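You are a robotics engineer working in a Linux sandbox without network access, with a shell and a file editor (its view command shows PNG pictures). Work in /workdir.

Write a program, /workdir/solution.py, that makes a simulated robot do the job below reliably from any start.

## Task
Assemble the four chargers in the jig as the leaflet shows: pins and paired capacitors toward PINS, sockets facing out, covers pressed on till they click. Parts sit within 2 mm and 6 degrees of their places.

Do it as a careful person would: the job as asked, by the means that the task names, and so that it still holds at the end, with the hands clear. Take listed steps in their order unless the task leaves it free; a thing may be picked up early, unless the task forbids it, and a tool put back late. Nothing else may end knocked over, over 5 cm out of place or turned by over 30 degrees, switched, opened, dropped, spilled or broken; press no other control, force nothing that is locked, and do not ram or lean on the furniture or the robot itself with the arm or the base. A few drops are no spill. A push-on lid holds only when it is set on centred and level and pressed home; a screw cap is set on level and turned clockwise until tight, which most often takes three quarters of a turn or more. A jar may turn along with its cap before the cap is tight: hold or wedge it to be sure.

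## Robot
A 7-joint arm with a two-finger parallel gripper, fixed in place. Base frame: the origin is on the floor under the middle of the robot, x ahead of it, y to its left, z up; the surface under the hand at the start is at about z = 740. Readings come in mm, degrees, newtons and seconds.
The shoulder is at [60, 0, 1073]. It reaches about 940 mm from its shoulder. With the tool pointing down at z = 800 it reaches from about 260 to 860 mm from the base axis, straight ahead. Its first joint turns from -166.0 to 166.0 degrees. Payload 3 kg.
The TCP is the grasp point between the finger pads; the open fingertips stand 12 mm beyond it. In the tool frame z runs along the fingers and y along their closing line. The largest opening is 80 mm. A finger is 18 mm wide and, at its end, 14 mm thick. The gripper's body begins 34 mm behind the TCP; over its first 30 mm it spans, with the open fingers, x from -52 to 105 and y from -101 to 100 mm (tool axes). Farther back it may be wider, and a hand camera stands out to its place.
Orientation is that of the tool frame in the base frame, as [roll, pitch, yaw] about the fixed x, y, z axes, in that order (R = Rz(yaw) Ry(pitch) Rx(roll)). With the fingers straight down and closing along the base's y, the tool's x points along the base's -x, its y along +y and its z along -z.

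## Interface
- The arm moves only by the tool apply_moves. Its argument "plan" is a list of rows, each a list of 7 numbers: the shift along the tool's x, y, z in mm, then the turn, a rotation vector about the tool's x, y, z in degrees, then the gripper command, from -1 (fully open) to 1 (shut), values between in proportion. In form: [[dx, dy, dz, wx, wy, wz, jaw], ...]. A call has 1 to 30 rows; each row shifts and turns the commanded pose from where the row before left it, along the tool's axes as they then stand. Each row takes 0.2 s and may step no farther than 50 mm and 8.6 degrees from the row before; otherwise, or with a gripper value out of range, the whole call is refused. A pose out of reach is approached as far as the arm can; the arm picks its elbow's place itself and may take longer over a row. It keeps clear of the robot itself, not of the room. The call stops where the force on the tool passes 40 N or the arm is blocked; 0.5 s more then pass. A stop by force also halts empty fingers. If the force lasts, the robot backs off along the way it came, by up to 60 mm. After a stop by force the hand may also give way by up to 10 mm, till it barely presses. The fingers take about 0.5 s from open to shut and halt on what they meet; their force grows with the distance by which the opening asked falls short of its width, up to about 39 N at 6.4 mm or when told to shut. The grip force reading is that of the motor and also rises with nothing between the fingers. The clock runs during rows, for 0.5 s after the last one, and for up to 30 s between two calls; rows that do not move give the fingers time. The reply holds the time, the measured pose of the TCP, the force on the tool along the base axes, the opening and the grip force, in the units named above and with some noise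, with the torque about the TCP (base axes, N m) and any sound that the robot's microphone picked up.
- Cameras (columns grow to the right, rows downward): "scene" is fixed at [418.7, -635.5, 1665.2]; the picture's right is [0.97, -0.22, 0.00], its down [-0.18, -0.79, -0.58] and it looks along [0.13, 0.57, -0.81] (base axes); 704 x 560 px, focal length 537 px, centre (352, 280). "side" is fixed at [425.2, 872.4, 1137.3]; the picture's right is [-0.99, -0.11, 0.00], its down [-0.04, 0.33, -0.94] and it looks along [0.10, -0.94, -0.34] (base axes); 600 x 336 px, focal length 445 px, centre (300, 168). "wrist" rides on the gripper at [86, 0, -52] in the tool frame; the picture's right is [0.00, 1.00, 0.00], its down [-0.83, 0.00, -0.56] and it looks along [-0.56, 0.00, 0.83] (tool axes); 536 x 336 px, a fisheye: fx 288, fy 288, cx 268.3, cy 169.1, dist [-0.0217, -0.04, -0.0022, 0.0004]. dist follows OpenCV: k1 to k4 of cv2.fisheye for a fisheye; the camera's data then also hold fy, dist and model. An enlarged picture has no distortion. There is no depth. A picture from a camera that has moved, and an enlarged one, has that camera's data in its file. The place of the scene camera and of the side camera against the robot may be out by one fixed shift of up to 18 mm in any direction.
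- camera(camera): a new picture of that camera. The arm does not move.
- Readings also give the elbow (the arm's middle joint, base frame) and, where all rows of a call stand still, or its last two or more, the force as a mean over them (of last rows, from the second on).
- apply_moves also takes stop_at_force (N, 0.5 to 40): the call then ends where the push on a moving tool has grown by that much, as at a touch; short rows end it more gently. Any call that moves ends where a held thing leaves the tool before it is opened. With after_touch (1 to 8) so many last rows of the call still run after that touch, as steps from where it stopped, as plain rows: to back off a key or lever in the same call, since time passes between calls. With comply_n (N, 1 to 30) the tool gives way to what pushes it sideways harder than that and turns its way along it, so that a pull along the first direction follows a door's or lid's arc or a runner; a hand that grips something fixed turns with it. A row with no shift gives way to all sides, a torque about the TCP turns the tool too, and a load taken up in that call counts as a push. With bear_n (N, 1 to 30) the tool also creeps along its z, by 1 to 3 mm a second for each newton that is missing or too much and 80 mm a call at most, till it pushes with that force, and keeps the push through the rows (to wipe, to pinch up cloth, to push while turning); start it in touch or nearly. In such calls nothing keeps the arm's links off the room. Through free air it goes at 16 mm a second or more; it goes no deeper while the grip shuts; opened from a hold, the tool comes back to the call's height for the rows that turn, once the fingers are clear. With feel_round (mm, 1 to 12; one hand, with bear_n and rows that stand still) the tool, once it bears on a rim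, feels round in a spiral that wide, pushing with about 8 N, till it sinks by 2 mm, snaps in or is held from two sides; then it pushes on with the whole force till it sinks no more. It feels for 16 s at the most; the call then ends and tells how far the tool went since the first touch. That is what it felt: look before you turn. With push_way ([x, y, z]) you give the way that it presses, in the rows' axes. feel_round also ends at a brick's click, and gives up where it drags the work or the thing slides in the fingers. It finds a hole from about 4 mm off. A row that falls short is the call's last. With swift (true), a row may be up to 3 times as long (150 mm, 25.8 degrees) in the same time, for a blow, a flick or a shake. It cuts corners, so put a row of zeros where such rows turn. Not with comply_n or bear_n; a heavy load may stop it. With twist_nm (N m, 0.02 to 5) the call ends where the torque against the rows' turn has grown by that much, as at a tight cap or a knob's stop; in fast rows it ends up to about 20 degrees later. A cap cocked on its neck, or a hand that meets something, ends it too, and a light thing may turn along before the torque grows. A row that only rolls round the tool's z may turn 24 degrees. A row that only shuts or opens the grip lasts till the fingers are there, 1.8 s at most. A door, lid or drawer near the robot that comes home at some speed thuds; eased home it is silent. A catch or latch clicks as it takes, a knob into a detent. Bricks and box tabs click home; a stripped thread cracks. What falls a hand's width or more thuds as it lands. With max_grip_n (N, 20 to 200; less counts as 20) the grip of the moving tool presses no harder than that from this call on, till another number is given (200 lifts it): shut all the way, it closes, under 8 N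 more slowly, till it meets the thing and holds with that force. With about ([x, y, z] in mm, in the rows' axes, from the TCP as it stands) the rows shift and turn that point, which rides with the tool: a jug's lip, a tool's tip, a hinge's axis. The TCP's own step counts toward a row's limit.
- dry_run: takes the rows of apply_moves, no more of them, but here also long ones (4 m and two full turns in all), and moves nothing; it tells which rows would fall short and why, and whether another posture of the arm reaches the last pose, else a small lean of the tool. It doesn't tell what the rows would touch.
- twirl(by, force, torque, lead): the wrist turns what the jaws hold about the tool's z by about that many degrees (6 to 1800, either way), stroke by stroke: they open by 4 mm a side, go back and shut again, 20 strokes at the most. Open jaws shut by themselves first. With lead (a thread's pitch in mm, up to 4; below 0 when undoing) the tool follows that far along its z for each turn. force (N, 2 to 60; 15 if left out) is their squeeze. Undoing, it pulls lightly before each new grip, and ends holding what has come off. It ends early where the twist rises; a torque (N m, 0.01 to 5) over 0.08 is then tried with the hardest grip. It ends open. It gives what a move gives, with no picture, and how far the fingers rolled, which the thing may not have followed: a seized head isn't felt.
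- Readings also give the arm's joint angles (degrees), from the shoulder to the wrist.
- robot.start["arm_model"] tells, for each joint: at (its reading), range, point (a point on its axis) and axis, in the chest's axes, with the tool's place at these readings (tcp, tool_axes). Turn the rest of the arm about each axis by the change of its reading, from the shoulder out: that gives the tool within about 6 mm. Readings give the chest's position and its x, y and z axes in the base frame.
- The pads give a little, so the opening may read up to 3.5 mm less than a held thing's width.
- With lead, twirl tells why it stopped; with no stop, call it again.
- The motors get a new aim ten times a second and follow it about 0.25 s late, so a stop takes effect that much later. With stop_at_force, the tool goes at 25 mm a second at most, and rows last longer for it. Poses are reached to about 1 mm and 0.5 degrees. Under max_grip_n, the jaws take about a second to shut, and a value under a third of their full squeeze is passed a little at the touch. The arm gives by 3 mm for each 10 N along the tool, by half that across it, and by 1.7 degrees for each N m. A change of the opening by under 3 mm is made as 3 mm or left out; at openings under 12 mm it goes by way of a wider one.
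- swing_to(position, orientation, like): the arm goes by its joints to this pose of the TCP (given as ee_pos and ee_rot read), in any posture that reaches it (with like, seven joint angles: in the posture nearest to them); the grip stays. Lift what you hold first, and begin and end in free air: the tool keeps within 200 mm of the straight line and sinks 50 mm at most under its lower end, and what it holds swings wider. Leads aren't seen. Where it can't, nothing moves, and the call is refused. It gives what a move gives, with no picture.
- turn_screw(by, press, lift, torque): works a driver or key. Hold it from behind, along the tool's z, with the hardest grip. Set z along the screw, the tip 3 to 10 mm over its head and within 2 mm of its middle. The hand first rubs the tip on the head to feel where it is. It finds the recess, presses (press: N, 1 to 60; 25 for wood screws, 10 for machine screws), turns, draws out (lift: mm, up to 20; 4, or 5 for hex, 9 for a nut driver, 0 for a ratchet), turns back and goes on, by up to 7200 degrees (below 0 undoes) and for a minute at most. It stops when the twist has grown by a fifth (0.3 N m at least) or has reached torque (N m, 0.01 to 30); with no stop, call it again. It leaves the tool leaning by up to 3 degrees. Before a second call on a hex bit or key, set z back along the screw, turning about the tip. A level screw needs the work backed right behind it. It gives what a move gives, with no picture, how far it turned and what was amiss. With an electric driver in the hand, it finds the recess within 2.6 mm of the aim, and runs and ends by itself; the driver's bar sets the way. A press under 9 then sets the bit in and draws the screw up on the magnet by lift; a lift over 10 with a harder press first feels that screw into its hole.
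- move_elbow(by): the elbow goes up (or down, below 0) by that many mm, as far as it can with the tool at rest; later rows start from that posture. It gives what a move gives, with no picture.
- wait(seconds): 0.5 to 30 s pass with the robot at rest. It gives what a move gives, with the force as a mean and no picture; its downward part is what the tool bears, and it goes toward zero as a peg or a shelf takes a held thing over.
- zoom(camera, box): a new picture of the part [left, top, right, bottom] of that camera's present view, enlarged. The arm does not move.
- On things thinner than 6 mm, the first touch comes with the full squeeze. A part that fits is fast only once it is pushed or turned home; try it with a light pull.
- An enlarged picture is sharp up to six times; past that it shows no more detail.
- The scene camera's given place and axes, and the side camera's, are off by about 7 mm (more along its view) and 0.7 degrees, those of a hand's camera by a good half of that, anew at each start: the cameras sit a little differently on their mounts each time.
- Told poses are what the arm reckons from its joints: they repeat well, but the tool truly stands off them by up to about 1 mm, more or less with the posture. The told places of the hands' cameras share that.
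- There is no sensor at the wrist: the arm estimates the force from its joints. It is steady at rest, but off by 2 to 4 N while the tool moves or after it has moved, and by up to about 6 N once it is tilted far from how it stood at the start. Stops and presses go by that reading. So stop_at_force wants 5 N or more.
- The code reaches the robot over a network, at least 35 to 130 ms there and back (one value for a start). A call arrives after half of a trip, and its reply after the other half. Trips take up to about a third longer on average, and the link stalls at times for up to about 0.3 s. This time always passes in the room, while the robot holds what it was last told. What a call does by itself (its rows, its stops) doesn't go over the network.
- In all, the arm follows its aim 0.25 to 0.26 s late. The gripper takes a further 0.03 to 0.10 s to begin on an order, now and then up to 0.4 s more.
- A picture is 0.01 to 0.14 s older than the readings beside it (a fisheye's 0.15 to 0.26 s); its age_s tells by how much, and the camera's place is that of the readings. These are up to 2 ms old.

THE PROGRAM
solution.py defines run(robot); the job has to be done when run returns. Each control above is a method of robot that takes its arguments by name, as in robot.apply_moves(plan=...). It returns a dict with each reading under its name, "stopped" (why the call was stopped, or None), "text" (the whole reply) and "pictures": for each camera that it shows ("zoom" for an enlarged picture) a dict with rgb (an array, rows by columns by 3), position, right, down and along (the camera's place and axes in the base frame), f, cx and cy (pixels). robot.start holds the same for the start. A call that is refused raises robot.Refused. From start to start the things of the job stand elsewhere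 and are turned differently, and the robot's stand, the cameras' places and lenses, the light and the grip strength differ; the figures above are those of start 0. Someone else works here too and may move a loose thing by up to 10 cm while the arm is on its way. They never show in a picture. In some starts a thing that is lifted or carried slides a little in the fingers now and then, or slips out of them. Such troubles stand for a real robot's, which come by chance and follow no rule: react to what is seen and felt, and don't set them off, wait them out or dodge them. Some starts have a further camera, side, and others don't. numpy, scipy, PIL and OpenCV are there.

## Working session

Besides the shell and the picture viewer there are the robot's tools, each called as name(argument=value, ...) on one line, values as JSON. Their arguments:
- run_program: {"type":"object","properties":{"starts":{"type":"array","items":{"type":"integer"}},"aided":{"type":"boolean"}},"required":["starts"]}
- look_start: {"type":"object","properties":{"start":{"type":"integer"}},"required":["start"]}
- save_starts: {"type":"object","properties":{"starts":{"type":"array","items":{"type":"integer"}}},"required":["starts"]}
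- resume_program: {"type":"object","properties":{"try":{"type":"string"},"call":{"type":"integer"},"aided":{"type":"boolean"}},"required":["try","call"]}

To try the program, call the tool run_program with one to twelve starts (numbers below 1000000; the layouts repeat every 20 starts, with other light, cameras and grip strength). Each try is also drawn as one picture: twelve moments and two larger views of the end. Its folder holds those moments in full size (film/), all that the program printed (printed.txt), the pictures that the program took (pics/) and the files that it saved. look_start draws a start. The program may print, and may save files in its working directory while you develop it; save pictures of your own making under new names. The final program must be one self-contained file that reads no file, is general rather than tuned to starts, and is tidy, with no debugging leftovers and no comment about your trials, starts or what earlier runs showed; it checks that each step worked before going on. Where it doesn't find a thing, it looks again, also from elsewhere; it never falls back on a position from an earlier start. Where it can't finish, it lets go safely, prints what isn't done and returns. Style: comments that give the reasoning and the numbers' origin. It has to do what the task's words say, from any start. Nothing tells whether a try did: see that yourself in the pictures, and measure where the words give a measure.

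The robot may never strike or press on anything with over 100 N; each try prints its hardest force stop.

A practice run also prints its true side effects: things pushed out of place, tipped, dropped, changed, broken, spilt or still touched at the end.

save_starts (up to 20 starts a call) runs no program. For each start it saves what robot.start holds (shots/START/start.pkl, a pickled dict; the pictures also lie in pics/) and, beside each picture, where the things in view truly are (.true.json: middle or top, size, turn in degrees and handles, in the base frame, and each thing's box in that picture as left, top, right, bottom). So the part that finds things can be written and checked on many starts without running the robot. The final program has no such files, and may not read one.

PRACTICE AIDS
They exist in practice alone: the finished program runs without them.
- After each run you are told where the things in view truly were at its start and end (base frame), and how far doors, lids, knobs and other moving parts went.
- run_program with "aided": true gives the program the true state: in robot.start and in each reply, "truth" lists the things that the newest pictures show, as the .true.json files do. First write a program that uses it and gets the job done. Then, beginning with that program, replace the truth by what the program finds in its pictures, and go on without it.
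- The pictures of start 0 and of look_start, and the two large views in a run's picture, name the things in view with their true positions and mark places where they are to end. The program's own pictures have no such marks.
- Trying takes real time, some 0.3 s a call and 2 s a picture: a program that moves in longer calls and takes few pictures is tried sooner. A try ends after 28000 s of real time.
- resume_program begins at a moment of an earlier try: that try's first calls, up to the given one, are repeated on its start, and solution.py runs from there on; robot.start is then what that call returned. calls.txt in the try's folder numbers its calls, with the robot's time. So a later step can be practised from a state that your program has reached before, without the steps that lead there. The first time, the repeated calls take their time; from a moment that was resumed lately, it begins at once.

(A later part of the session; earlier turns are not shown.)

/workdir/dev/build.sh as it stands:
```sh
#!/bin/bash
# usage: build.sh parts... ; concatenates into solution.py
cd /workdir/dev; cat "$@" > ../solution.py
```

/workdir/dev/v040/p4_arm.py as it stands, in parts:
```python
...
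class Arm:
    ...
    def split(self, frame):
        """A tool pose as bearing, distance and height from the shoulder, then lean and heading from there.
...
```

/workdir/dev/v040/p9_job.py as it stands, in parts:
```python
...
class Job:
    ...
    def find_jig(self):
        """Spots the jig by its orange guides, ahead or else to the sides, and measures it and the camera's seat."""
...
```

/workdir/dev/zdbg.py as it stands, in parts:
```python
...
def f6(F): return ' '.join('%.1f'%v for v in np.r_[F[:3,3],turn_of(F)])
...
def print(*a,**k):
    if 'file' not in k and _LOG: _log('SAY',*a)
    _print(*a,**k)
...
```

```bash
cd /workdir/runs; grep -h -A3 'mv press' 039_start24[136]/log.txt | cut -c1-150 | head -80
```

```text
[460 768]     mv press z 778.0 err [ 0.1 -0.6 10.9] 0.3 F [-10.5, -0.4, 27.9] 45.2
[463 773] ==  white cover 2
[465 778]    fit 146 inspect 0.71 | -0.0 0.4 -0.1 -0.0 0.0 0.0
[465 778]  grip [ 469. -140.  746.] price 5 at [ 2.  0. 19.] line 0 pitch -12 roll -0 w 46
--
[483 807]     mv press z 778.7 err [ 0.3 -0.3 11.3] 0.5 F [-6.9, 0.9, 27.7] 45.6
[486 811] ==  black cover 3
[488 817]    fit 153 inspect 0.68 | 0.0 0.3 -0.7 -0.0 0.0 -0.1
[488 817]  grip [ 797. -286.  746.] price 1 at [ 1.  0. 19.] line 0 pitch -8 roll -0 w 46
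--
[506 844]     mv press z 778.7 err [ 0.8 -0.6 11.3] 0.3 F [-5.5, 3.6, 25.1] 45.6
[509 848] ==  black cover 4
[511 853]    fit 160 inspect 0.67 | -0.6 0.1 -0.6 -0.0 -0.0 0.1
[511 853]  grip [ 719. -452.  747.] price 6 at [ 2.  0. 19.] line -0 pitch -12 roll -0 w 46
--
[529 880]     mv press z 779.2 err [-0.1 -0.6 11.1] 0.3 F [-7.2, 3.3, 24.9] 45.6
[535 889] SAY Nest 1: assembled.
[535 889] SAY Nest 2: assembled.
[535 889] SAY Nest 3: assembled.
--
[468 741]     mv press z 778.7 err [ 0.6  0.  11. ] 0.2 F [-5.3, -1.6, 22.2] 45.4
[471 746] ==  white cover 2
[473 751]    fit 146 inspect 0.72 | -0.4 0.2 -0.6 -0.0 -0.0 -0.0
[473 751]  grip [ 422. -374.  747.] price 1 at [-1.  0. 18.] line 0 pitch 4 roll -0 w 46
--
[491 777]     mv press z 778.4 err [-0.7 -0.2 11.8] 0.2 F [-11.0, -3.2, 26.6] 45.4
[494 782] ==  black cover 3
[496 786]    fit 153 inspect 0.70 | -0.1 0.2 -1.1 -0.0 -0.0 -0.1
[496 786]  grip [ 708. -265.  746.] price 0 at [-0.  0. 17.] line 0 pitch 0 roll -0 w 46
--
[514 812]     mv press z 776.9 err [ 0.7 -0.4 10.9] 0.3 F [-4.5, -0.7, 23.4] 45.4
[517 816] ==  black cover 4
[519 820]    fit 160 inspect 0.65 | -0.3 -0.1 -0.4 -0.0 -0.0 -0.2
[519 820]  grip [ 719. -170.  746.] price 0 at [ 0.  0. 18.] line 0 pitch -0 roll 0 w 46
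--
[537 845]     mv press z 777.9 err [-0.  -0.2 11.6] 0.3 F [-8.4, 1.9, 26.9] 45.2
[543 853] SAY Nest 1: assembled.
[543 853] SAY Nest 2: assembled.
[543 853] SAY Nest 3: assembled.
--
[466 751]     mv press z 776.7 err [ 0.6  0.1 10. ] 0.3 F [-10.8, -1.2, 27.8] 45.6
[469 756] ==  white cover 2
[471 760]    fit 146 inspect 0.69 | -1.4 0.4 0.5 -0.0 -0.0 0.0
[471 760]  grip [ 558. -285.  747.] price 0 at [-0.  0. 18.] line 0 pitch -0 roll 0 w 46
--
[489 785]     mv press z 777.7 err [0.7 0.3 9.9] 0.3 F [-9.3, 0.4, 25.5] 45.2
[492 790] ==  black cover 3
[494 794]    fit 153 inspect 0.66 | -0.2 -0.0 0.0 0.0 0.0 0.1
[494 794]  grip [ 708. -283.  746.] price 0 at [ 0.  0. 18.] line 0 pitch -0 roll -0 w 46
--
[512 818]     mv press z 777.2 err [-0.1  0.4 10.3] 0.2 F [-12.6, 4.8, 28.4] 45.6
[515 823] ==  black cover 4
[517 827]    fit 160 inspect 0.69 | 0.6 -0.2 -0.3 -0.0 -0.0 -0.2
[517 827]  grip [ 775. -353.  746.] price 2 at [ 2.  0. 19.] line 0 pitch -12 roll -0 w 46
--
[546 866]     mv press z 778.6 err [-0.2  0.1 11. ] 0.3 F [-8.7, 2.1, 25.7] 45.6
[552 874] SAY Nest 1: assembled.
[552 874] SAY Nest 2: assembled.
[552 874] SAY Nest 3: assembled.
```

```bash
cd /workdir/runs; python3 - <<'E'
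import glob
for d in sorted(glob.glob('040_*')):
    L=[l.split() for l in open(d+'/calls.txt')]
    t=[float(l[1]) for l in L]; n=[l[3] for l in L]
    # find first run of >=4 apply_moves
    for i in range(len(n)):
        if all(x=='apply_moves' for x in n[i:i+4]): break
    j=i
    while n[j]=='apply_moves': j+=1
    print(d,[round(t[k]-t[k-1],1) for k in range(i,j)], 'total',t[-1])
E
grep -h -B1 -A6 'limit at 40' 039_start243/log.txt | cut -c1-200; grep -h 'mv touch_plate' 039_start24*/log.txt | cut -c1-150
```

```text
040_start300 [5.5, 1.4, 4.2, 1.8, 4.5] total 1207.1
040_start301 [5.5, 1.4, 4.1, 1.8, 4.3] total 845.4
040_start302 [5.0, 1.5, 4.2, 1.8, 4.4] total 1025.3
040_start303 [5.3, 1.4, 4.4, 1.7, 4.1] total 854.6
040_start304 [4.8, 1.5, 4.4, 1.8, 4.5] total 1006.8
040_start305 [4.4, 1.4, 4.4, 1.7, 4.3] total 878.6
040_start306 [4.4, 1.4, 4.5, 1.8, 4.0] total 925.2
040_start307 [4.7, 1.4, 4.4, 1.9, 4.5] total 955.5
040_start308 [4.7, 1.4, 4.4, 1.7, 4.4] total 942.2
040_start309 [4.5, 1.4, 4.4, 1.8, 4.1] total 951.0
040_start310 [5.6, 1.3, 4.4, 1.7, 4.2] total 831.8
040_start311 [4.9, 1.4, 4.4, 1.9, 4.2] total 1072.2
[8 17]    fit 1 find_jig_jig 0.93 | -0.9 0.2 6.2 0.0 0.0 0.2
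[21 46]   ! stopped in row 8: the force on the tool passed its limit at 40 N (the readings are from af   0.0 [599.  30. 762.]
[21 48]     mv touch_plate z 762.0 err [0. 0. 0.] 0.0 F [-0.3, -2.1, -0.2] 0.0
[22 50]     mv touch_plate z 761.9 err [-0.3  0.   3. ] 0.1 F [-3.1, -2.2, 7.0] 0.0
[23 52] jig 599.5 30.5 749.9 -0.0 0.0 -0.0 mount -0.4 -1.3 6.8 -0.1 -0.1 0.2
[62 89] survey 20 of 20 []
[62 89] ==  white shell 1
[64 120]    fit 2 inspect 0.87 | 0.3 -0.2 -0.6 0.0 -0.0 0.1
[17 41]     mv touch_plate z 762.3 err [-0.1 -0.4  2.9] 0.2 F [-3.0, 0.2, 9.7] 0.0
[21 48]     mv touch_plate z 762.0 err [0. 0. 0.] 0.0 F [-0.3, -2.1, -0.2] 0.0
[22 50]     mv touch_plate z 761.9 err [-0.3  0.   3. ] 0.1 F [-3.1, -2.2, 7.0] 0.0
[17 36]     mv touch_plate z 761.9 err [ 0.6 -0.6  2.7] 0.1 F [-4.1, -1.0, 8.8] 0.0
[17 39]     mv touch_plate z 762.1 err [0.5 0.3 3.5] 0.2 F [-2.0, 1.6, 6.5] 0.0
```

```bash
cd /workdir/dev; diff v039/p9_job.py p9_job.py; cat > zjig.py <<'E'
def run(robot):
    job = Job(robot)
    job.find_jig()
    print('jig', f6(job.jig))
E
./build.sh p[1-9]_*.py zdbg.py zjig.py
```

```text
6a7
> STRIDE = 49.0       # mm a row for the empty hand: the robot's limit of 50, less room for rounding
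54a56
>         """Spots the jig by its orange guides, ahead or else to the sides, and measures it and the camera's seat."""
83a86
>         # Fingers and plate are both hard, so they meet at only 2.5 mm a second.
86c89
<             if arm.move(raised(on_plate, -depth), step=1, rest=2):
---
>             if arm.move(raised(on_plate, -depth), step=0.5, rest=2):
106c109,111
<                 arm.go(lookout, step=50, opening=0, rest=2)
---
>                 # A picture is as good from wherever the arm has got to.
>                 with contextlib.suppress(Trouble):
>                     arm.go(lookout, step=STRIDE, opening=0, rest=2)
166c171
<         step = 30 if self.held else 50
---
>         step = 30 if self.held else STRIDE
202a208
>             # The force reading wanders by 4 N in motion, and by more at full stretch.
204a211
>                 # A pushed part turns and lags behind, so this only tells where to search for it.
222a230
>         """Hovers over the part, looks, and plans again till the grasp stays the same; then grips and lifts it."""
469a478
>         """Takes the steps in order. After a setback it finds out how things stand, and goes on from there."""
```

run_program(starts=[300,305,308])

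```text
start 300: the program ran to its end; ended at 52 s after 22 calls; force stops 0; side effects: none; picture: runs/041_start300/film.png
truly, at the start (base frame, mm): white lower shell middle [453.0, 61.0, 747.0], turned -104.0 degrees; charger board middle [600.0, 221.0, 749.0], turned 16.0 degrees; flat pin block middle [676.0, 128.0, 749.0], turned 95.0 degrees; white socket block middle [840.0, 176.0, 749.0], turned -115.0 degrees; white lower shell middle [468.0, 188.0, 747.0], turned -60.0 degrees; charger board middle [469.0, -426.0, 749.0], turned -85.0 degrees; flat pin block middle [828.0, -107.0, 749.0], turned 112.0 degrees; white socket block middle [837.0, 57.0, 749.0], turned 64.0 degrees; black lower shell middle [725.0, 338.0, 747.0], turned -51.0 degrees; charger board middle [534.0, 313.0, 749.0], turned 79.0 degrees; round pin block middle [755.0, 22.0, 749.0], turned -56.0 degrees; black socket block middle [807.0, -158.0, 749.0], turned 168.0 degrees; black lower shell middle [749.0, 193.0, 747.0], turned 4.0 degrees; charger board middle [751.0, -445.0, 749.0], turned -157.0 degrees; round pin block middle [737.0, -232.0, 749.0], turned -176.0 degrees; black socket block middle [400.0, -214.0, 749.0], turned -131.0 degrees
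truly, at the end (base frame, mm): white lower shell middle [453.0, 61.0, 747.0], turned -104.0 degrees; charger board middle [600.0, 221.0, 749.0], turned 16.0 degrees; flat pin block middle [676.0, 128.0, 749.0], turned 95.0 degrees; white socket block middle [840.0, 176.0, 749.0], turned -115.0 degrees; white lower shell middle [468.0, 188.0, 747.0], turned -60.0 degrees; charger board middle [469.0, -426.0, 749.0], turned -85.0 degrees; flat pin block middle [828.0, -107.0, 749.0], turned 112.0 degrees; white socket block middle [837.0, 57.0, 749.0], turned 64.0 degrees; black lower shell middle [725.0, 338.0, 747.0], turned -51.0 degrees; charger board middle [534.0, 313.0, 749.0], turned 79.0 degrees; round pin block middle [755.0, 22.0, 749.0], turned -56.0 degrees; black socket block middle [807.0, -158.0, 749.0], turned 168.0 degrees; black lower shell middle [749.0, 193.0, 747.0], turned 4.0 degrees; charger board middle [751.0, -445.0, 749.0], turned -157.0 degrees; round pin block middle [737.0, -232.0, 749.0], turned -176.0 degrees; black socket block middle [400.0, -214.0, 749.0], turned -131.0 degrees
jig 599.7 -70.9 750.0 -0.0 0.0 0.0

start 305: the program ran to its end; ended at 41 s after 18 calls; force stops 0; side effects: none; picture: runs/041_start305/film.png
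truly, at the start (base frame, mm): white lower shell middle [450.0, 338.0, 747.0], turned -106.0 degrees; charger board middle [593.0, 232.0, 749.0], turned -60.0 degrees; flat pin block middle [491.0, 69.0, 749.0], turned -137.0 degrees; white socket block middle [784.0, -254.0, 749.0], turned -139.0 degrees; white lower shell middle [698.0, 394.0, 747.0], turned 88.0 degrees; charger board middle [454.0, -376.0, 749.0], turned -54.0 degrees; flat pin block middle [757.0, 25.0, 749.0], turned 130.0 degrees; white socket block middle [700.0, -48.0, 749.0], turned 108.0 degrees; black lower shell middle [774.0, 108.0, 747.0], turned -108.0 degrees; charger board middle [484.0, 251.0, 749.0], turned 92.0 degrees; round pin block middle [865.0, 265.0, 749.0], turned -172.0 degrees; black socket block middle [496.0, -138.0, 749.0], turned 138.0 degrees; black lower shell middle [721.0, 267.0, 747.0], turned -71.0 degrees; charger board middle [658.0, -392.0, 749.0], turned -93.0 degrees; round pin block middle [809.0, -57.0, 749.0], turned -3.0 degrees; black socket block middle [697.0, -241.0, 749.0], turned 74.0 degrees
truly, at the end (base frame, mm): white lower shell middle [450.0, 338.0, 747.0], turned -106.0 degrees; charger board middle [593.0, 232.0, 749.0], turned -60.0 degrees; flat pin block middle [491.0, 69.0, 749.0], turned -137.0 degrees; white socket block middle [784.0, -254.0, 749.0], turned -139.0 degrees; white lower shell middle [698.0, 394.0, 747.0], turned 88.0 degrees; charger board middle [454.0, -376.0, 749.0], turned -54.0 degrees; flat pin block middle [757.0, 25.0, 749.0], turned 130.0 degrees; white socket block middle [700.0, -48.0, 749.0], turned 108.0 degrees; black lower shell middle [774.0, 108.0, 747.0], turned -108.0 degrees; charger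 board middle [484.0, 251.0, 749.0], turned 92.0 degrees; round pin block middle [865.0, 265.0, 749.0], turned -172.0 degrees; black socket block middle [496.0, -138.0, 749.0], turned 138.0 degrees; black lower shell middle [721.0, 267.0, 747.0], turned -71.0 degrees; charger board middle [658.0, -392.0, 749.0], turned -93.0 degrees; round pin block middle [809.0, -57.0, 749.0], turned -3.0 degrees; black socket block middle [697.0, -241.0, 749.0], turned 74.0 degrees
jig 601.2 -19.6 750.8 -0.0 -0.0 -0.0

start 308: the program ran to its end; ended at 52 s after 22 calls; force stops 0; side effects: none; picture: runs/041_start308/film.png
truly, at the start (base frame, mm): white lower shell middle [481.0, 34.0, 747.0], turned 155.0 degrees; charger board middle [586.0, 328.0, 749.0], turned -50.0 degrees; flat pin block middle [818.0, -146.0, 749.0], turned -82.0 degrees; white socket block middle [717.0, -99.0, 749.0], turned 69.0 degrees; white lower shell middle [614.0, 147.0, 747.0], turned 30.0 degrees; charger board middle [454.0, -480.0, 749.0], turned -93.0 degrees; flat pin block middle [800.0, -25.0, 749.0], turned -30.0 degrees; white socket block middle [797.0, -225.0, 749.0], turned 59.0 degrees; black lower shell middle [726.0, 76.0, 747.0], turned -4.0 degrees; charger board middle [727.0, 208.0, 749.0], turned -13.0 degrees; round pin block middle [870.0, 168.0, 749.0], turned 56.0 degrees; black socket block middle [822.0, 70.0, 749.0], turned -105.0 degrees; black lower shell middle [722.0, 365.0, 747.0], turned -95.0 degrees; charger board middle [673.0, -505.0, 749.0], turned 101.0 degrees; round pin block middle [739.0, -168.0, 749.0], turned 88.0 degrees; black socket block middle [824.0, -327.0, 749.0], turned 22.0 degrees
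truly, at the end (base frame, mm): white lower shell middle [481.0, 34.0, 747.0], turned 155.0 degrees; charger board middle [586.0, 328.0, 749.0], turned -50.0 degrees; flat pin block middle [818.0, -146.0, 749.0], turned -82.0 degrees; white socket block middle [717.0, -99.0, 749.0], turned 69.0 degrees; white lower shell middle [614.0, 147.0, 747.0], turned 30.0 degrees; charger board middle [454.0, -480.0, 749.0], turned -93.0 degrees; flat pin block middle [800.0, -25.0, 749.0], turned -30.0 degrees; white socket block middle [797.0, -225.0, 749.0], turned 59.0 degrees; black lower shell middle [726.0, 76.0, 747.0], turned -4.0 degrees; charger board middle [727.0, 208.0, 749.0], turned -13.0 degrees; round pin block middle [870.0, 168.0, 749.0], turned 56.0 degrees; black socket block middle [822.0, 70.0, 749.0], turned -105.0 degrees; black lower shell middle [722.0, 365.0, 747.0], turned -95.0 degrees; charger board middle [673.0, -505.0, 749.0], turned 101.0 degrees; round pin block middle [739.0, -168.0, 749.0], turned 88.0 degrees; black socket block middle [824.0, -327.0, 749.0], turned 22.0 degrees
jig 601.4 -120.5 750.7 -0.0 -0.0 -0.1
```

```bash
cd /workdir/runs; for s in 300 305 308; do echo == $s; cat 041_start$s/log.txt | cut -c1-170; tail -6 041_start$s/calls.txt; done; grep -h 'mv touch_plate' 03[5-9]_*/log.txt | cut -c1-120
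```

```text
== 300
[8 17]    fit 1 find_jig_jig 0.93 | 2.4 0.6 -5.9 -0.0 0.0 0.0
[21 50]     mv touch_plate z 762.0 err [0.  0.1 3.4] 0.1 F [-1.4, 0.3, 9.2] 0.0
[22 52] jig 599.7 -70.9 750.0 -0.0 0.0 0.0 mount 3.4 2.9 -5.4 0.1 -0.0 -0.0
[22 52] SAY jig 599.7 -70.9 750.0 -0.0 0.0 0.0
17 40.6 s apply_moves
18 40.7 s zoom
19 44.6 s apply_moves
20 46.0 s apply_moves
21 50.4 s apply_moves
22 52.3 s apply_moves
== 305
[4 6]    fit 1 find_jig_jig 0.92 | 0.6 1.3 3.0 0.0 0.0 0.2
[17 39]     mv touch_plate z 762.8 err [-0.2 -0.4  3.4] 0.1 F [-4.5, 0.6, 8.7] 0.0
[18 41] jig 601.2 -19.6 750.8 -0.0 -0.0 -0.0 mount -1.2 2.9 3.0 -0.2 -0.3 0.2
[18 41] SAY jig 601.2 -19.6 750.8 -0.0 -0.0 -0.0
13 29.9 s apply_moves
14 29.9 s zoom
15 33.4 s apply_moves
16 34.7 s apply_moves
17 39.1 s apply_moves
18 40.9 s apply_moves
== 308
[8 17]    fit 1 find_jig_jig 0.94 | -0.4 1.4 5.6 0.0 -0.0 0.2
[21 50]     mv touch_plate z 762.7 err [0.4 0.6 2.9] 0.1 F [-1.0, 1.1, 9.7] 0.0
[22 52] jig 601.4 -120.5 750.7 -0.0 -0.0 -0.1 mount -0.2 3.8 5.5 0.2 -0.2 0.3
[22 52] SAY jig 601.4 -120.5 750.7 -0.0 -0.0 -0.1
17 40.3 s apply_moves
18 40.3 s zoom
19 44.3 s apply_moves
20 45.6 s apply_moves
21 49.8 s apply_moves
22 51.6 s apply_moves
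[21 51]     mv touch_plate z 762.7 err [ 0.6 -0.   3.7] 0.2 F [-1.6, -2.3, 9.5] 0.0
[21 51]     mv touch_plate z 762.5 err [ 0.1 -0.4  3.1] 0.2 F [-3.8, 2.5, 8.1] 0.0
[21 50]     mv touch_plate z 762.2 err [-0.3 -0.8  1.9] 0.2 F [-0.8, 0.9, 6.8] 0.0
[17 41]     mv touch_plate z 762.3 err [-0.3 -0.4  2.3] 0.0 F [-1.7, 0.3, 8.2] 0.0
[17 40]     mv touch_plate z 762.4 err [ 0.7 -0.3  3.1] 0.1 F [-2.2, -2.5, 7.5] 0.0
[21 50]     mv touch_plate z 762.2 err [-0.2  0.5  2.7] 0.0 F [-1.3, 1.3, 6.4] 0.0
[17 41]     mv touch_plate z 761.6 err [ 0.1 -0.7  3.4] 0.2 F [-2.3, 1.5, 9.7] 0.0
[17 38]     mv touch_plate z 762.4 err [ 0.6 -0.4  2.9] 0.2 F [-3.5, -0.7, 8.3] 0.0
[21 51]     mv touch_plate z 762.7 err [-0.2 -0.2  2.6] 0.1 F [-1.9, -2.1, 5.8] 0.0
[17 39]     mv touch_plate z 761.3 err [0.5 0.1 2.8] 0.2 F [-1.0, 3.0, 6.0] 0.0
[17 39]     mv touch_plate z 762.3 err [-0.1 -0.   3.2] 0.2 F [-2.9, 1.3, 9.0] 0.0
[21 49]     mv touch_plate z 762.4 err [-0.5  0.1  3.6] 0.1 F [-4.0, 1.5, 8.8] 0.0
[17 41]     mv touch_plate z 762.3 err [-0.1 -0.4  2.9] 0.2 F [-3.0, 0.2, 9.7] 0.0
[21 48]     mv touch_plate z 762.0 err [0. 0. 0.] 0.0 F [-0.3, -2.1, -0.2] 0.0
[22 50]     mv touch_plate z 761.9 err [-0.3  0.   3. ] 0.1 F [-3.1, -2.2, 7.0] 0.0
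[17 36]     mv touch_plate z 761.9 err [ 0.6 -0.6  2.7] 0.1 F [-4.1, -1.0, 8.8] 0.0
[17 39]     mv touch_plate z 762.1 err [0.5 0.3 3.5] 0.2 F [-2.0, 1.6, 6.5] 0.0
[21 47]     mv touch_plate z 762.4 err [-0.  -0.   3.3] 0.1 F [-0.7, 2.2, 8.6] 0.0
[17 38]     mv touch_plate z 762.1 err [0.4 0.1 3.4] 0.2 F [-3.5, 0.8, 8.9] 0.0
[17 39]     mv touch_plate z 761.8 err [0.3 0.5 2.5] 0.1 F [-1.6, -2.8, 9.7] 0.0
[17 37]     mv touch_plate z 762.1 err [-0.1 -1.   3.2] 0.1 F [0.1, -0.2, 9.0] 0.0
[17 39]     mv touch_plate z 761.7 err [-0.4  0.6  3.9] 0.1 F [-2.2, -1.8, 9.3] 0.0
[17 38]     mv touch_plate z 761.8 err [0.4 0.  3.1] 0.1 F [-3.1, -0.8, 6.0] 0.0
```

```bash
cd /workdir/runs; grep -H 'limit at 40' */log.txt | cut -c1-190 | tail -30; cd ../dev; ./build.sh p[1-9]_*.py zdbg.py
```

```text
018_start28/log.txt:[318 462] RECOVER the arm was stopped: stopped in row 25: the force on the tool passed its limit at 40 N (the readings are from after the stop); the commanded pose is now
018_start28/log.txt:[361 520] RECOVER the arm was stopped: stopped in row 30: the force on the tool passed its limit at 40 N (the readings are from after the stop); the commanded pose is now
018_start28/log.txt:[404 577] RECOVER the arm was stopped: stopped in row 30: the force on the tool passed its limit at 40 N (the readings are from after the stop); the commanded pose is now
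018_start28/log.txt:[447 632] RECOVER the arm was stopped: stopped in row 17: the force on the tool passed its limit at 40 N (the readings are from after the stop); the commanded pose is now
031_start169/log.txt:[528 1154]   ! stopped in row 1: the force on the tool passed its limit at 40 N (the readings are from af   73.6 [ 547. -334.  761.]
039_start243/log.txt:[21 46]   ! stopped in row 8: the force on the tool passed its limit at 40 N (the readings are from af   0.0 [599.  30. 762.]
```

run_program(starts=[300,305,308,312,313,314,315,316,317,318,319])

```text
start 300: the program ran to its end; ended at 1082 s after 577 calls; force stops 0; side effects: none; picture: runs/042_start300/film.png
truly, at the start (base frame, mm): white lower shell middle [453.0, 61.0, 747.0], turned -104.0 degrees; charger board middle [600.0, 221.0, 749.0], turned 16.0 degrees; flat pin block middle [676.0, 128.0, 749.0], turned 95.0 degrees; white socket block middle [840.0, 176.0, 749.0], turned -115.0 degrees; white lower shell middle [468.0, 188.0, 747.0], turned -60.0 degrees; charger board middle [469.0, -426.0, 749.0], turned -85.0 degrees; flat pin block middle [828.0, -107.0, 749.0], turned 112.0 degrees; white socket block middle [837.0, 57.0, 749.0], turned 64.0 degrees; black lower shell middle [725.0, 338.0, 747.0], turned -51.0 degrees; charger board middle [534.0, 313.0, 749.0], turned 79.0 degrees; round pin block middle [755.0, 22.0, 749.0], turned -56.0 degrees; black socket block middle [807.0, -158.0, 749.0], turned 168.0 degrees; black lower shell middle [749.0, 193.0, 747.0], turned 4.0 degrees; charger board middle [751.0, -445.0, 749.0], turned -157.0 degrees; round pin block middle [737.0, -232.0, 749.0], turned -176.0 degrees; black socket block middle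 [400.0, -214.0, 749.0], turned -131.0 degrees
truly, at the end (base frame, mm): white lower shell middle [600.0, -34.0, 757.0], turned -90.0 degrees; charger board middle [601.0, -106.0, 761.0], turned -90.0 degrees; flat pin block middle [654.0, 38.0, 762.0], turned -90.0 degrees; white socket block middle [555.0, -34.0, 762.0], turned 90.0 degrees; white lower shell middle [600.0, 38.0, 757.0], turned 90.0 degrees; charger board middle [600.0, 38.0, 761.0], turned -90.0 degrees; flat pin block middle [654.0, -33.0, 762.0], turned -90.0 degrees; white socket block middle [555.0, 38.0, 762.0], turned 90.0 degrees; black lower shell middle [600.0, -106.0, 757.0], turned -90.0 degrees; charger board middle [600.0, -34.0, 761.0], turned -90.0 degrees; round pin block middle [664.0, -177.0, 762.0], turned -90.0 degrees; black socket block middle [554.0, -178.0, 762.0], turned 90.0 degrees; black lower shell middle [600.0, -178.0, 757.0], turned -90.0 degrees; charger board middle [600.0, -178.0, 761.0], turned -90.0 degrees; round pin block middle [665.0, -106.0, 762.0], turned -90.0 degrees; black socket block middle [555.0, -106.0, 762.0], turned 90.0 degrees
Nest 1: assembled.
Nest 2: assembled.
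Nest 3: assembled.
Nest 4: assembled.

start 305: the program ran to its end; ended at 901 s after 548 calls; force stops 0; side effects: none; picture: runs/042_start305/film.png
truly, at the start (base frame, mm): white lower shell middle [450.0, 338.0, 747.0], turned -106.0 degrees; charger board middle [593.0, 232.0, 749.0], turned -60.0 degrees; flat pin block middle [491.0, 69.0, 749.0], turned -137.0 degrees; white socket block middle [784.0, -254.0, 749.0], turned -139.0 degrees; white lower shell middle [698.0, 394.0, 747.0], turned 88.0 degrees; charger board middle [454.0, -376.0, 749.0], turned -54.0 degrees; flat pin block middle [757.0, 25.0, 749.0], turned 130.0 degrees; white socket block middle [700.0, -48.0, 749.0], turned 108.0 degrees; black lower shell middle [774.0, 108.0, 747.0], turned -108.0 degrees; charger board middle [484.0, 251.0, 749.0], turned 92.0 degrees; round pin block middle [865.0, 265.0, 749.0], turned -172.0 degrees; black socket block middle [496.0, -138.0, 749.0], turned 138.0 degrees; black lower shell middle [721.0, 267.0, 747.0], turned -71.0 degrees; charger board middle [658.0, -392.0, 749.0], turned -93.0 degrees; round pin block middle [809.0, -57.0, 749.0], turned -3.0 degrees; black socket block middle [697.0, -241.0, 749.0], turned 74.0 degrees
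truly, at the end (base frame, mm): white lower shell middle [600.0, 17.0, 757.0], turned -90.0 degrees; charger board middle [601.0, 17.0, 761.0], turned -90.0 degrees; flat pin block middle [654.0, 17.0, 762.0], turned -90.0 degrees; white socket block middle [555.0, 87.0, 762.0], turned 90.0 degrees; white lower shell middle [600.0, 88.0, 757.0], turned -90.0 degrees; charger board middle [601.0, -129.0, 761.0], turned -90.0 degrees; flat pin block middle [654.0, 88.0, 762.0], turned -90.0 degrees; white socket block middle [555.0, 17.0, 762.0], turned 90.0 degrees; black lower shell middle [601.0, -56.0, 757.0], turned -90.0 degrees; charger board middle [600.0, -56.0, 761.0], turned -90.0 degrees; round pin block middle [665.0, -128.0, 762.0], turned -90.0 degrees; black socket block middle [555.0, -128.0, 762.0], turned 90.0 degrees; black lower shell middle [601.0, -128.0, 757.0], turned -90.0 degrees; charger board middle [601.0, 87.0, 761.0], turned -90.0 degrees; round pin block middle [665.0, -56.0, 762.0], turned -90.0 degrees; black socket block middle [555.0, -55.0, 762.0], turned 90.0 degrees
Nest 1: assembled.
Nest 2: assembled.
Nest 3: assembled.
Nest 4: assembled.

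start 308: the program ran to its end; ended at 1015 s after 577 calls; force stops 0; side effects: none; picture: runs/042_start308/film.png
truly, at the start (base frame, mm): white lower shell middle [481.0, 34.0, 747.0], turned 155.0 degrees; charger board middle [586.0, 328.0, 749.0], turned -50.0 degrees; flat pin block middle [818.0, -146.0, 749.0], turned -82.0 degrees; white socket block middle [717.0, -99.0, 749.0], turned 69.0 degrees; white lower shell middle [614.0, 147.0, 747.0], turned 30.0 degrees; charger board middle [454.0, -480.0, 749.0], turned -93.0 degrees; flat pin block middle [800.0, -25.0, 749.0], turned -30.0 degrees; white socket block middle [797.0, -225.0, 749.0], turned 59.0 degrees; black lower shell middle [726.0, 76.0, 747.0], turned -4.0 degrees; charger board middle [727.0, 208.0, 749.0], turned -13.0 degrees; round pin block middle [870.0, 168.0, 749.0], turned 56.0 degrees; black socket block middle [822.0, 70.0, 749.0], turned -105.0 degrees; black lower shell middle [722.0, 365.0, 747.0], turned -95.0 degrees; charger board middle [673.0, -505.0, 749.0], turned 101.0 degrees; round pin block middle [739.0, -168.0, 749.0], turned 88.0 degrees; black socket block middle [824.0, -327.0, 749.0], turned 22.0 degrees
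truly, at the end (base frame, mm): white lower shell middle [600.0, -84.0, 757.0], turned 90.0 degrees; charger board middle [600.0, -85.0, 761.0], turned -90.0 degrees; flat pin block middle [654.0, -84.0, 762.0], turned -90.0 degrees; white socket block middle [555.0, -12.0, 762.0], turned 90.0 degrees; white lower shell middle [600.0, -12.0, 757.0], turned -90.0 degrees; charger board middle [600.0, -12.0, 761.0], turned -90.0 degrees; flat pin block middle [654.0, -12.0, 762.0], turned -90.0 degrees; white socket block middle [555.0, -85.0, 762.0], turned 90.0 degrees; black lower shell middle [600.0, -228.0, 757.0], turned -90.0 degrees; charger board middle [601.0, -156.0, 761.0], turned -90.0 degrees; round pin block middle [664.0, -229.0, 762.0], turned -90.0 degrees; black socket block middle [555.0, -156.0, 762.0], turned 90.0 degrees; black lower shell middle [600.0, -156.0, 757.0], turned -90.0 degrees; charger board middle [600.0, -229.0, 761.0], turned -89.0 degrees; round pin block middle [665.0, -156.0, 762.0], turned -90.0 degrees; black socket block middle [555.0, -228.0, 762.0], turned 90.0 degrees
Setback: the white shell is not where it was.
Nest 1: assembled.
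Nest 2: assembled.
Nest 3: assembled.
Nest 4: assembled.

start 312: the program ran to its end; ended at 926 s after 539 calls; force stops 0; side effects: none; picture: runs/042_start312/film.png
truly, at the start (base frame, mm): white lower shell middle [542.0, 186.0, 747.0], turned -70.0 degrees; charger board middle [419.0, 331.0, 749.0], turned 35.0 degrees; flat pin block middle [848.0, -345.0, 749.0], turned 105.0 degrees; white socket block middle [492.0, -182.0, 749.0], turned -92.0 degrees; white lower shell middle [424.0, -59.0, 747.0], turned -29.0 degrees; charger board middle [582.0, -448.0, 749.0], turned -88.0 degrees; flat pin block middle [753.0, -37.0, 749.0], turned -84.0 degrees; white socket block middle [732.0, -115.0, 749.0], turned 153.0 degrees; black lower shell middle [754.0, 158.0, 747.0], turned -81.0 degrees; charger board middle [671.0, 243.0, 749.0], turned -1.0 degrees; round pin block middle [814.0, -51.0, 749.0], turned -151.0 degrees; black socket block middle [776.0, -225.0, 749.0], turned 50.0 degrees; black lower shell middle [671.0, 365.0, 747.0], turned 124.0 degrees; charger board middle [733.0, -385.0, 749.0], turned -86.0 degrees; round pin block middle [800.0, -149.0, 749.0], turned 177.0 degrees; black socket block middle [765.0, 91.0, 749.0], turned -18.0 degrees
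truly, at the end (base frame, mm): white lower shell middle [600.0, 38.0, 757.0], turned 90.0 degrees; charger board middle [600.0, -178.0, 761.0], turned -90.0 degrees; flat pin block middle [654.0, -35.0, 762.0], turned -90.0 degrees; white socket block middle [554.0, -34.0, 762.0], turned 90.0 degrees; white lower shell middle [600.0, -34.0, 757.0], turned -90.0 degrees; charger board middle [600.0, 39.0, 761.0], turned -90.0 degrees; flat pin block middle [654.0, 39.0, 762.0], turned -90.0 degrees; white socket block middle [555.0, 38.0, 762.0], turned 90.0 degrees; black lower shell middle [600.0, -106.0, 757.0], turned -90.0 degrees; charger board middle [601.0, -105.0, 761.0], turned -90.0 degrees; round pin block middle [665.0, -105.0, 762.0], turned -90.0 degrees; black socket block middle [555.0, -106.0, 762.0], turned 90.0 degrees; black lower shell middle [600.0, -178.0, 757.0], turned 90.0 degrees; charger board middle [600.0, -34.0, 761.0], turned -90.0 degrees; round pin block middle [665.0, -177.0, 762.0], turned -90.0 degrees; black socket block middle [555.0, -178.0, 762.0], turned 90.0 degrees
Setback: the fingers missed the flat pin block.
Nest 1: assembled.
Nest 2: assembled.
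Nest 3: assembled.
Nest 4: assembled.

start 313: the program ran to its end; ended at 817 s after 534 calls; force stops 0; side effects: none; picture: runs/042_start313/film.png
truly, at the start (base frame, mm): white lower shell middle [555.0, 156.0, 747.0], turned -89.0 degrees; charger board middle [433.0, 119.0, 749.0], turned -53.0 degrees; flat pin block middle [459.0, -36.0, 749.0], turned -13.0 degrees; white socket block middle [755.0, 8.0, 749.0], turned -99.0 degrees; white lower shell middle [480.0, 416.0, 747.0], turned -77.0 degrees; charger board middle [437.0, -444.0, 749.0], turned -101.0 degrees; flat pin block middle [781.0, -237.0, 749.0], turned -114.0 degrees; white socket block middle [629.0, -298.0, 749.0], turned -171.0 degrees; black lower shell middle [773.0, 120.0, 747.0], turned -68.0 degrees; charger board middle [754.0, 307.0, 749.0], turned -83.0 degrees; round pin block middle [729.0, -74.0, 749.0], turned -24.0 degrees; black socket block middle [741.0, 230.0, 749.0], turned -88.0 degrees; black lower shell middle [630.0, 285.0, 747.0], turned -72.0 degrees; charger board middle [683.0, -445.0, 749.0], turned 139.0 degrees; round pin block middle [815.0, -105.0, 749.0], turned -54.0 degrees; black socket block middle [706.0, -4.0, 749.0], turned -164.0 degrees
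truly, at the end (base frame, mm): white lower shell middle [600.0, -34.0, 757.0], turned -90.0 degrees; charger board middle [601.0, -178.0, 761.0], turned -90.0 degrees; flat pin block middle [654.0, -34.0, 762.0], turned -90.0 degrees; white socket block middle [555.0, 38.0, 762.0], turned 90.0 degrees; white lower shell middle [600.0, 38.0, 757.0], turned 90.0 degrees; charger board middle [600.0, -33.0, 761.0], turned -90.0 degrees; flat pin block middle [654.0, 39.0, 762.0], turned -90.0 degrees; white socket block middle [555.0, -34.0, 762.0], turned 90.0 degrees; black lower shell middle [600.0, -178.0, 757.0], turned -90.0 degrees; charger board middle [600.0, 39.0, 761.0], turned -90.0 degrees; round pin block middle [665.0, -178.0, 762.0], turned -90.0 degrees; black socket block middle [555.0, -107.0, 762.0], turned 90.0 degrees; black lower shell middle [600.0, -106.0, 757.0], turned -90.0 degrees; charger board middle [600.0, -107.0, 761.0], turned -90.0 degrees; round pin block middle [664.0, -106.0, 762.0], turned -90.0 degrees; black socket block middle [555.0, -178.0, 762.0], turned 90.0 degrees
Nest 1: assembled.
Nest 2: assembled.
Nest 3: assembled.
Nest 4: assembled.

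start 314: the program ran to its end; ended at 1022 s after 568 calls; force stops 0; side effects: none; picture: runs/042_start314/film.png
truly, at the start (base frame, mm): white lower shell middle [310.0, 596.0, 747.0], turned -42.0 degrees; charger board middle [122.0, 513.0, 749.0], turned -51.0 degrees; flat pin block middle [639.0, 458.0, 749.0], turned -166.0 degrees; white socket block middle [410.0, 350.0, 749.0], turned -5.0 degrees; white lower shell middle [242.0, 846.0, 747.0], turned 129.0 degrees; charger board middle [637.0, 75.0, 749.0], turned 86.0 degrees; flat pin block middle [552.0, 546.0, 749.0], turned 129.0 degrees; white socket block middle [606.0, 563.0, 749.0], turned 124.0 degrees; black lower shell middle [415.0, 677.0, 747.0], turned -43.0 degrees; charger board middle [232.0, 681.0, 749.0], turned -156.0 degrees; round pin block middle [744.0, 472.0, 749.0], turned 22.0 degrees; black socket block middle [460.0, 615.0, 749.0], turned 132.0 degrees; black lower shell middle [333.0, 766.0, 747.0], turned -44.0 degrees; charger board middle [811.0, 230.0, 749.0], turned 123.0 degrees; round pin block middle [531.0, 672.0, 749.0], turned -1.0 degrees; black socket block middle [331.0, 361.0, 749.0], turned -94.0 degrees
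truly, at the end (base frame, mm): white lower shell middle [397.0, 522.0, 757.0], turned 135.0 degrees; charger board middle [499.0, 421.0, 761.0], turned -45.0 degrees; flat pin block middle [487.0, 509.0, 762.0], turned -45.0 degrees; white socket block middle [417.0, 439.0, 762.0], turned 136.0 degrees; white lower shell middle [449.0, 471.0, 757.0], turned -45.0 degrees; charger board middle [397.0, 523.0, 761.0], turned -45.0 degrees; flat pin block middle [435.0, 561.0, 762.0], turned -45.0 degrees; white socket block middle [365.0, 490.0, 762.0], turned 135.0 degrees; black lower shell middle [499.0, 420.0, 757.0], turned -45.0 degrees; charger board middle [449.0, 471.0, 761.0], turned -45.0 degrees; round pin block middle [597.0, 414.0, 762.0], turned -45.0 degrees; black socket block middle [467.0, 388.0, 762.0], turned 135.0 degrees; black lower shell middle [551.0, 369.0, 757.0], turned -45.0 degrees; charger board middle [550.0, 369.0, 761.0], turned -45.0 degrees; round pin block middle [544.0, 466.0, 762.0], turned -45.0 degrees; black socket block middle [518.0, 337.0, 762.0], turned 135.0 degrees
Setback: the arm was stopped: stopped in row 2: the held thing left the tool; the commanded pose is now the measured one.
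Nest 1: assembled.
Nest 2: assembled.
Nest 3: assembled.
Nest 4: assembled.

start 315: the program ran to its end; ended at 984 s after 582 calls; force stops 0; side effects: none; picture: runs/042_start315/film.png
truly, at the start (base frame, mm): white lower shell middle [494.0, 28.0, 747.0], turned 106.0 degrees; charger board middle [676.0, 246.0, 749.0], turned 63.0 degrees; flat pin block middle [474.0, -87.0, 749.0], turned 158.0 degrees; white socket block middle [837.0, -250.0, 749.0], turned 94.0 degrees; white lower shell middle [502.0, 166.0, 747.0], turned 118.0 degrees; charger board middle [505.0, -545.0, 749.0], turned -79.0 degrees; flat pin block middle [789.0, -225.0, 749.0], turned -103.0 degrees; white socket block middle [596.0, -420.0, 749.0], turned -35.0 degrees; black lower shell middle [730.0, -34.0, 747.0], turned 19.0 degrees; charger board middle [749.0, 106.0, 749.0], turned -4.0 degrees; round pin block middle [803.0, -156.0, 749.0], turned 172.0 degrees; black socket block middle [620.0, -368.0, 749.0], turned 34.0 degrees; black lower shell middle [642.0, 101.0, 747.0], turned -67.0 degrees; charger board middle [711.0, -563.0, 749.0], turned -84.0 degrees; round pin block middle [720.0, -187.0, 749.0], turned 107.0 degrees; black socket block middle [820.0, 120.0, 749.0], turned 19.0 degrees
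truly, at the end (base frame, mm): white lower shell middle [600.0, -134.0, 757.0], turned 90.0 degrees; charger board middle [600.0, -135.0, 761.0], turned -90.0 degrees; flat pin block middle [654.0, -134.0, 762.0], turned -90.0 degrees; white socket block middle [555.0, -135.0, 762.0], turned 90.0 degrees; white lower shell middle [600.0, -62.0, 757.0], turned 90.0 degrees; charger board middle [600.0, -62.0, 761.0], turned -90.0 degrees; flat pin block middle [654.0, -62.0, 762.0], turned -90.0 degrees; white socket block middle [555.0, -62.0, 762.0], turned 90.0 degrees; black lower shell middle [600.0, -278.0, 757.0], turned 90.0 degrees; charger board middle [601.0, -207.0, 761.0], turned -90.0 degrees; round pin block middle [665.0, -278.0, 762.0], turned -90.0 degrees; black socket block middle [555.0, -206.0, 762.0], turned 90.0 degrees; black lower shell middle [600.0, -206.0, 757.0], turned -90.0 degrees; charger board middle [601.0, -278.0, 761.0], turned -90.0 degrees; round pin block middle [665.0, -206.0, 762.0], turned -90.0 degrees; black socket block middle [555.0, -278.0, 762.0], turned 90.0 degrees
Nest 1: assembled.
Nest 2: assembled.
Nest 3: assembled.
Nest 4: assembled.

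start 316: the program ran to its end; ended at 884 s after 549 calls; force stops 0; side effects: none; picture: runs/042_start316/film.png
truly, at the start (base frame, mm): white lower shell middle [609.0, 241.0, 747.0], turned -158.0 degrees; charger board middle [403.0, 358.0, 749.0], turned 84.0 degrees; flat pin block middle [444.0, -61.0, 749.0], turned 66.0 degrees; white socket block middle [784.0, -102.0, 749.0], turned 101.0 degrees; white lower shell middle [417.0, 187.0, 747.0], turned -130.0 degrees; charger board middle [618.0, -402.0, 749.0], turned -66.0 degrees; flat pin block middle [823.0, -237.0, 749.0], turned -42.0 degrees; white socket block middle [497.0, -67.0, 749.0], turned -76.0 degrees; black lower shell middle [824.0, 241.0, 747.0], turned -170.0 degrees; charger board middle [621.0, 429.0, 749.0], turned 174.0 degrees; round pin block middle [787.0, 75.0, 749.0], turned -97.0 degrees; black socket block middle [385.0, 3.0, 749.0], turned -64.0 degrees; black lower shell middle [723.0, 281.0, 747.0], turned -88.0 degrees; charger board middle [745.0, -384.0, 749.0], turned 70.0 degrees; round pin block middle [736.0, 209.0, 749.0], turned 36.0 degrees; black socket block middle [698.0, -74.0, 749.0], turned 78.0 degrees
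truly, at the end (base frame, mm): white lower shell middle [600.0, 88.0, 757.0], turned -90.0 degrees; charger board middle [601.0, -57.0, 761.0], turned -90.0 degrees; flat pin block middle [654.0, 88.0, 762.0], turned -90.0 degrees; white socket block middle [555.0, 87.0, 762.0], turned 90.0 degrees; white lower shell middle [600.0, 16.0, 757.0], turned -90.0 degrees; charger board middle [600.0, 87.0, 761.0], turned -90.0 degrees; flat pin block middle [654.0, 16.0, 762.0], turned -90.0 degrees; white socket block middle [555.0, 17.0, 762.0], turned 90.0 degrees; black lower shell middle [600.0, -128.0, 757.0], turned 90.0 degrees; charger board middle [600.0, 16.0, 761.0], turned -90.0 degrees; round pin block middle [665.0, -57.0, 762.0], turned -90.0 degrees; black socket block middle [554.0, -127.0, 762.0], turned 90.0 degrees; black lower shell middle [600.0, -56.0, 757.0], turned -90.0 degrees; charger board middle [599.0, -127.0, 761.0], turned -90.0 degrees; round pin block middle [664.0, -128.0, 762.0], turned -91.0 degrees; black socket block middle [555.0, -56.0, 762.0], turned 90.0 degrees
Nest 1: assembled.
Nest 2: assembled.
Nest 3: assembled.
Nest 4: assembled.

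start 317: the program ran to its end; ended at 933 s after 547 calls; force stops 0; side effects: none; picture: runs/042_start317/film.png
truly, at the start (base frame, mm): white lower shell middle [412.0, -1.0, 747.0], turned -114.0 degrees; charger board middle [406.0, 297.0, 749.0], turned 137.0 degrees; flat pin block middle [764.0, -82.0, 749.0], turned 111.0 degrees; white socket block middle [734.0, -19.0, 749.0], turned 108.0 degrees; white lower shell middle [513.0, 176.0, 747.0], turned -121.0 degrees; charger board middle [612.0, -508.0, 749.0], turned -94.0 degrees; flat pin block middle [816.0, -226.0, 749.0], turned 169.0 degrees; white socket block middle [708.0, -285.0, 749.0], turned 120.0 degrees; black lower shell middle [767.0, 82.0, 747.0], turned -104.0 degrees; charger board middle [691.0, 245.0, 749.0], turned 57.0 degrees; round pin block middle [622.0, 149.0, 749.0], turned 84.0 degrees; black socket block middle [789.0, 177.0, 749.0], turned 115.0 degrees; black lower shell middle [642.0, 375.0, 747.0], turned 45.0 degrees; charger board middle [733.0, -483.0, 749.0], turned -83.0 degrees; round pin block middle [809.0, -159.0, 749.0], turned -45.0 degrees; black socket block middle [720.0, -170.0, 749.0], turned -63.0 degrees
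truly, at the end (base frame, mm): white lower shell middle [600.0, -84.0, 757.0], turned -90.0 degrees; charger board middle [600.0, -155.0, 761.0], turned -90.0 degrees; flat pin block middle [654.0, -12.0, 762.0], turned -90.0 degrees; white socket block middle [555.0, -12.0, 762.0], turned 89.0 degrees; white lower shell middle [600.0, -12.0, 757.0], turned 90.0 degrees; charger board middle [600.0, -12.0, 761.0], turned -90.0 degrees; flat pin block middle [654.0, -84.0, 762.0], turned -90.0 degrees; white socket block middle [555.0, -84.0, 762.0], turned 90.0 degrees; black lower shell middle [600.0, -155.0, 757.0], turned -90.0 degrees; charger board middle [601.0, -84.0, 761.0], turned -91.0 degrees; round pin block middle [664.0, -155.0, 762.0], turned -90.0 degrees; black socket block middle [555.0, -228.0, 762.0], turned 90.0 degrees; black lower shell middle [601.0, -228.0, 757.0], turned 90.0 degrees; charger board middle [601.0, -228.0, 761.0], turned -90.0 degrees; round pin block middle [664.0, -228.0, 762.0], turned -90.0 degrees; black socket block middle [554.0, -155.0, 762.0], turned 90.0 degrees
Nest 1: assembled.
Nest 2: assembled.
Nest 3: assembled.
Nest 4: assembled.

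start 318: the program ran to its end; ended at 1039 s after 599 calls; force stops 0; side effects: none; picture: runs/042_start318/film.png
truly, at the start (base frame, mm): white lower shell middle [504.0, 141.0, 747.0], turned 91.0 degrees; charger board middle [648.0, 272.0, 749.0], turned -32.0 degrees; flat pin block middle [606.0, 85.0, 749.0], turned 160.0 degrees; white socket block middle [827.0, -221.0, 749.0], turned -10.0 degrees; white lower shell middle [493.0, 265.0, 747.0], turned 125.0 degrees; charger board middle [579.0, -495.0, 749.0], turned -93.0 degrees; flat pin block middle [814.0, -321.0, 749.0], turned 151.0 degrees; white socket block middle [449.0, -412.0, 749.0], turned 102.0 degrees; black lower shell middle [678.0, 97.0, 747.0], turned 7.0 degrees; charger board middle [743.0, 302.0, 749.0], turned -30.0 degrees; round pin block middle [790.0, -1.0, 749.0], turned -89.0 degrees; black socket block middle [409.0, -88.0, 749.0], turned 71.0 degrees; black lower shell middle [797.0, 157.0, 747.0], turned 61.0 degrees; charger board middle [733.0, -492.0, 749.0], turned -111.0 degrees; round pin block middle [785.0, -92.0, 749.0], turned 40.0 degrees; black socket block middle [704.0, -190.0, 749.0], turned -40.0 degrees
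truly, at the end (base frame, mm): white lower shell middle [600.0, -83.0, 757.0], turned 90.0 degrees; charger board middle [601.0, -83.0, 761.0], turned -90.0 degrees; flat pin block middle [654.0, -13.0, 762.0], turned -90.0 degrees; white socket block middle [555.0, -83.0, 762.0], turned 90.0 degrees; white lower shell middle [600.0, -12.0, 757.0], turned -90.0 degrees; charger board middle [601.0, -13.0, 761.0], turned -90.0 degrees; flat pin block middle [654.0, -83.0, 762.0], turned -90.0 degrees; white socket block middle [555.0, -13.0, 762.0], turned 90.0 degrees; black lower shell middle [600.0, -156.0, 757.0], turned 90.0 degrees; charger board middle [601.0, -156.0, 761.0], turned -90.0 degrees; round pin block middle [665.0, -156.0, 762.0], turned -90.0 degrees; black socket block middle [555.0, -156.0, 762.0], turned 90.0 degrees; black lower shell middle [601.0, -228.0, 757.0], turned 90.0 degrees; charger board middle [601.0, -229.0, 761.0], turned -90.0 degrees; round pin block middle [665.0, -228.0, 762.0], turned -90.0 degrees; black socket block middle [555.0, -229.0, 762.0], turned 90.0 degrees
Nest 1: assembled.
Nest 2: assembled.
Nest 3: assembled.
Nest 4: assembled.

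start 319: the program ran to its end; ended at 1045 s after 593 calls; force stops 0; side effects: none; picture: runs/042_start319/film.png
truly, at the start (base frame, mm): white lower shell middle [421.0, 664.0, 747.0], turned 131.0 degrees; charger board middle [219.0, 567.0, 749.0], turned -49.0 degrees; flat pin block middle [628.0, 617.0, 749.0], turned -67.0 degrees; white socket block middle [562.0, 691.0, 749.0], turned -29.0 degrees; white lower shell middle [283.0, 520.0, 747.0], turned -29.0 degrees; charger board middle [734.0, 7.0, 749.0], turned -58.0 degrees; flat pin block middle [784.0, 277.0, 749.0], turned 113.0 degrees; white socket block middle [331.0, 456.0, 749.0], turned 134.0 degrees; black lower shell middle [202.0, 699.0, 747.0], turned 84.0 degrees; charger board middle [331.0, 790.0, 749.0], turned -76.0 degrees; round pin block middle [529.0, 612.0, 749.0], turned 130.0 degrees; black socket block middle [681.0, 481.0, 749.0], turned 32.0 degrees; black lower shell middle [320.0, 377.0, 747.0], turned -137.0 degrees; charger board middle [806.0, 149.0, 749.0], turned 177.0 degrees; round pin block middle [601.0, 553.0, 749.0], turned -36.0 degrees; black socket block middle [429.0, 233.0, 749.0], turned -144.0 degrees
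truly, at the end (base frame, mm): white lower shell middle [469.0, 451.0, 757.0], turned -45.0 degrees; charger board middle [469.0, 451.0, 761.0], turned -45.0 degrees; flat pin block middle [557.0, 439.0, 762.0], turned -45.0 degrees; white socket block middle [487.0, 369.0, 762.0], turned 135.0 degrees; white lower shell middle [519.0, 401.0, 757.0], turned -45.0 degrees; charger board middle [519.0, 401.0, 761.0], turned -45.0 degrees; flat pin block middle [507.0, 489.0, 762.0], turned -45.0 degrees; white socket block middle [437.0, 419.0, 762.0], turned 135.0 degrees; black lower shell middle [570.0, 349.0, 757.0], turned 135.0 degrees; charger board middle [620.0, 299.0, 761.0], turned -45.0 degrees; round pin block middle [666.0, 344.0, 762.0], turned -45.0 degrees; black socket block middle [538.0, 316.0, 762.0], turned 135.0 degrees; black lower shell middle [621.0, 299.0, 757.0], turned 135.0 degrees; charger board middle [570.0, 349.0, 761.0], turned -45.0 degrees; round pin block middle [615.0, 394.0, 762.0], turned -45.0 degrees; black socket block middle [588.0, 267.0, 762.0], turned 135.0 degrees
Setback: the black cover could not be gripped where it lay.
Nest 1: assembled.
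Nest 2: assembled.
Nest 3: assembled.
Nest 4: assembled.
```

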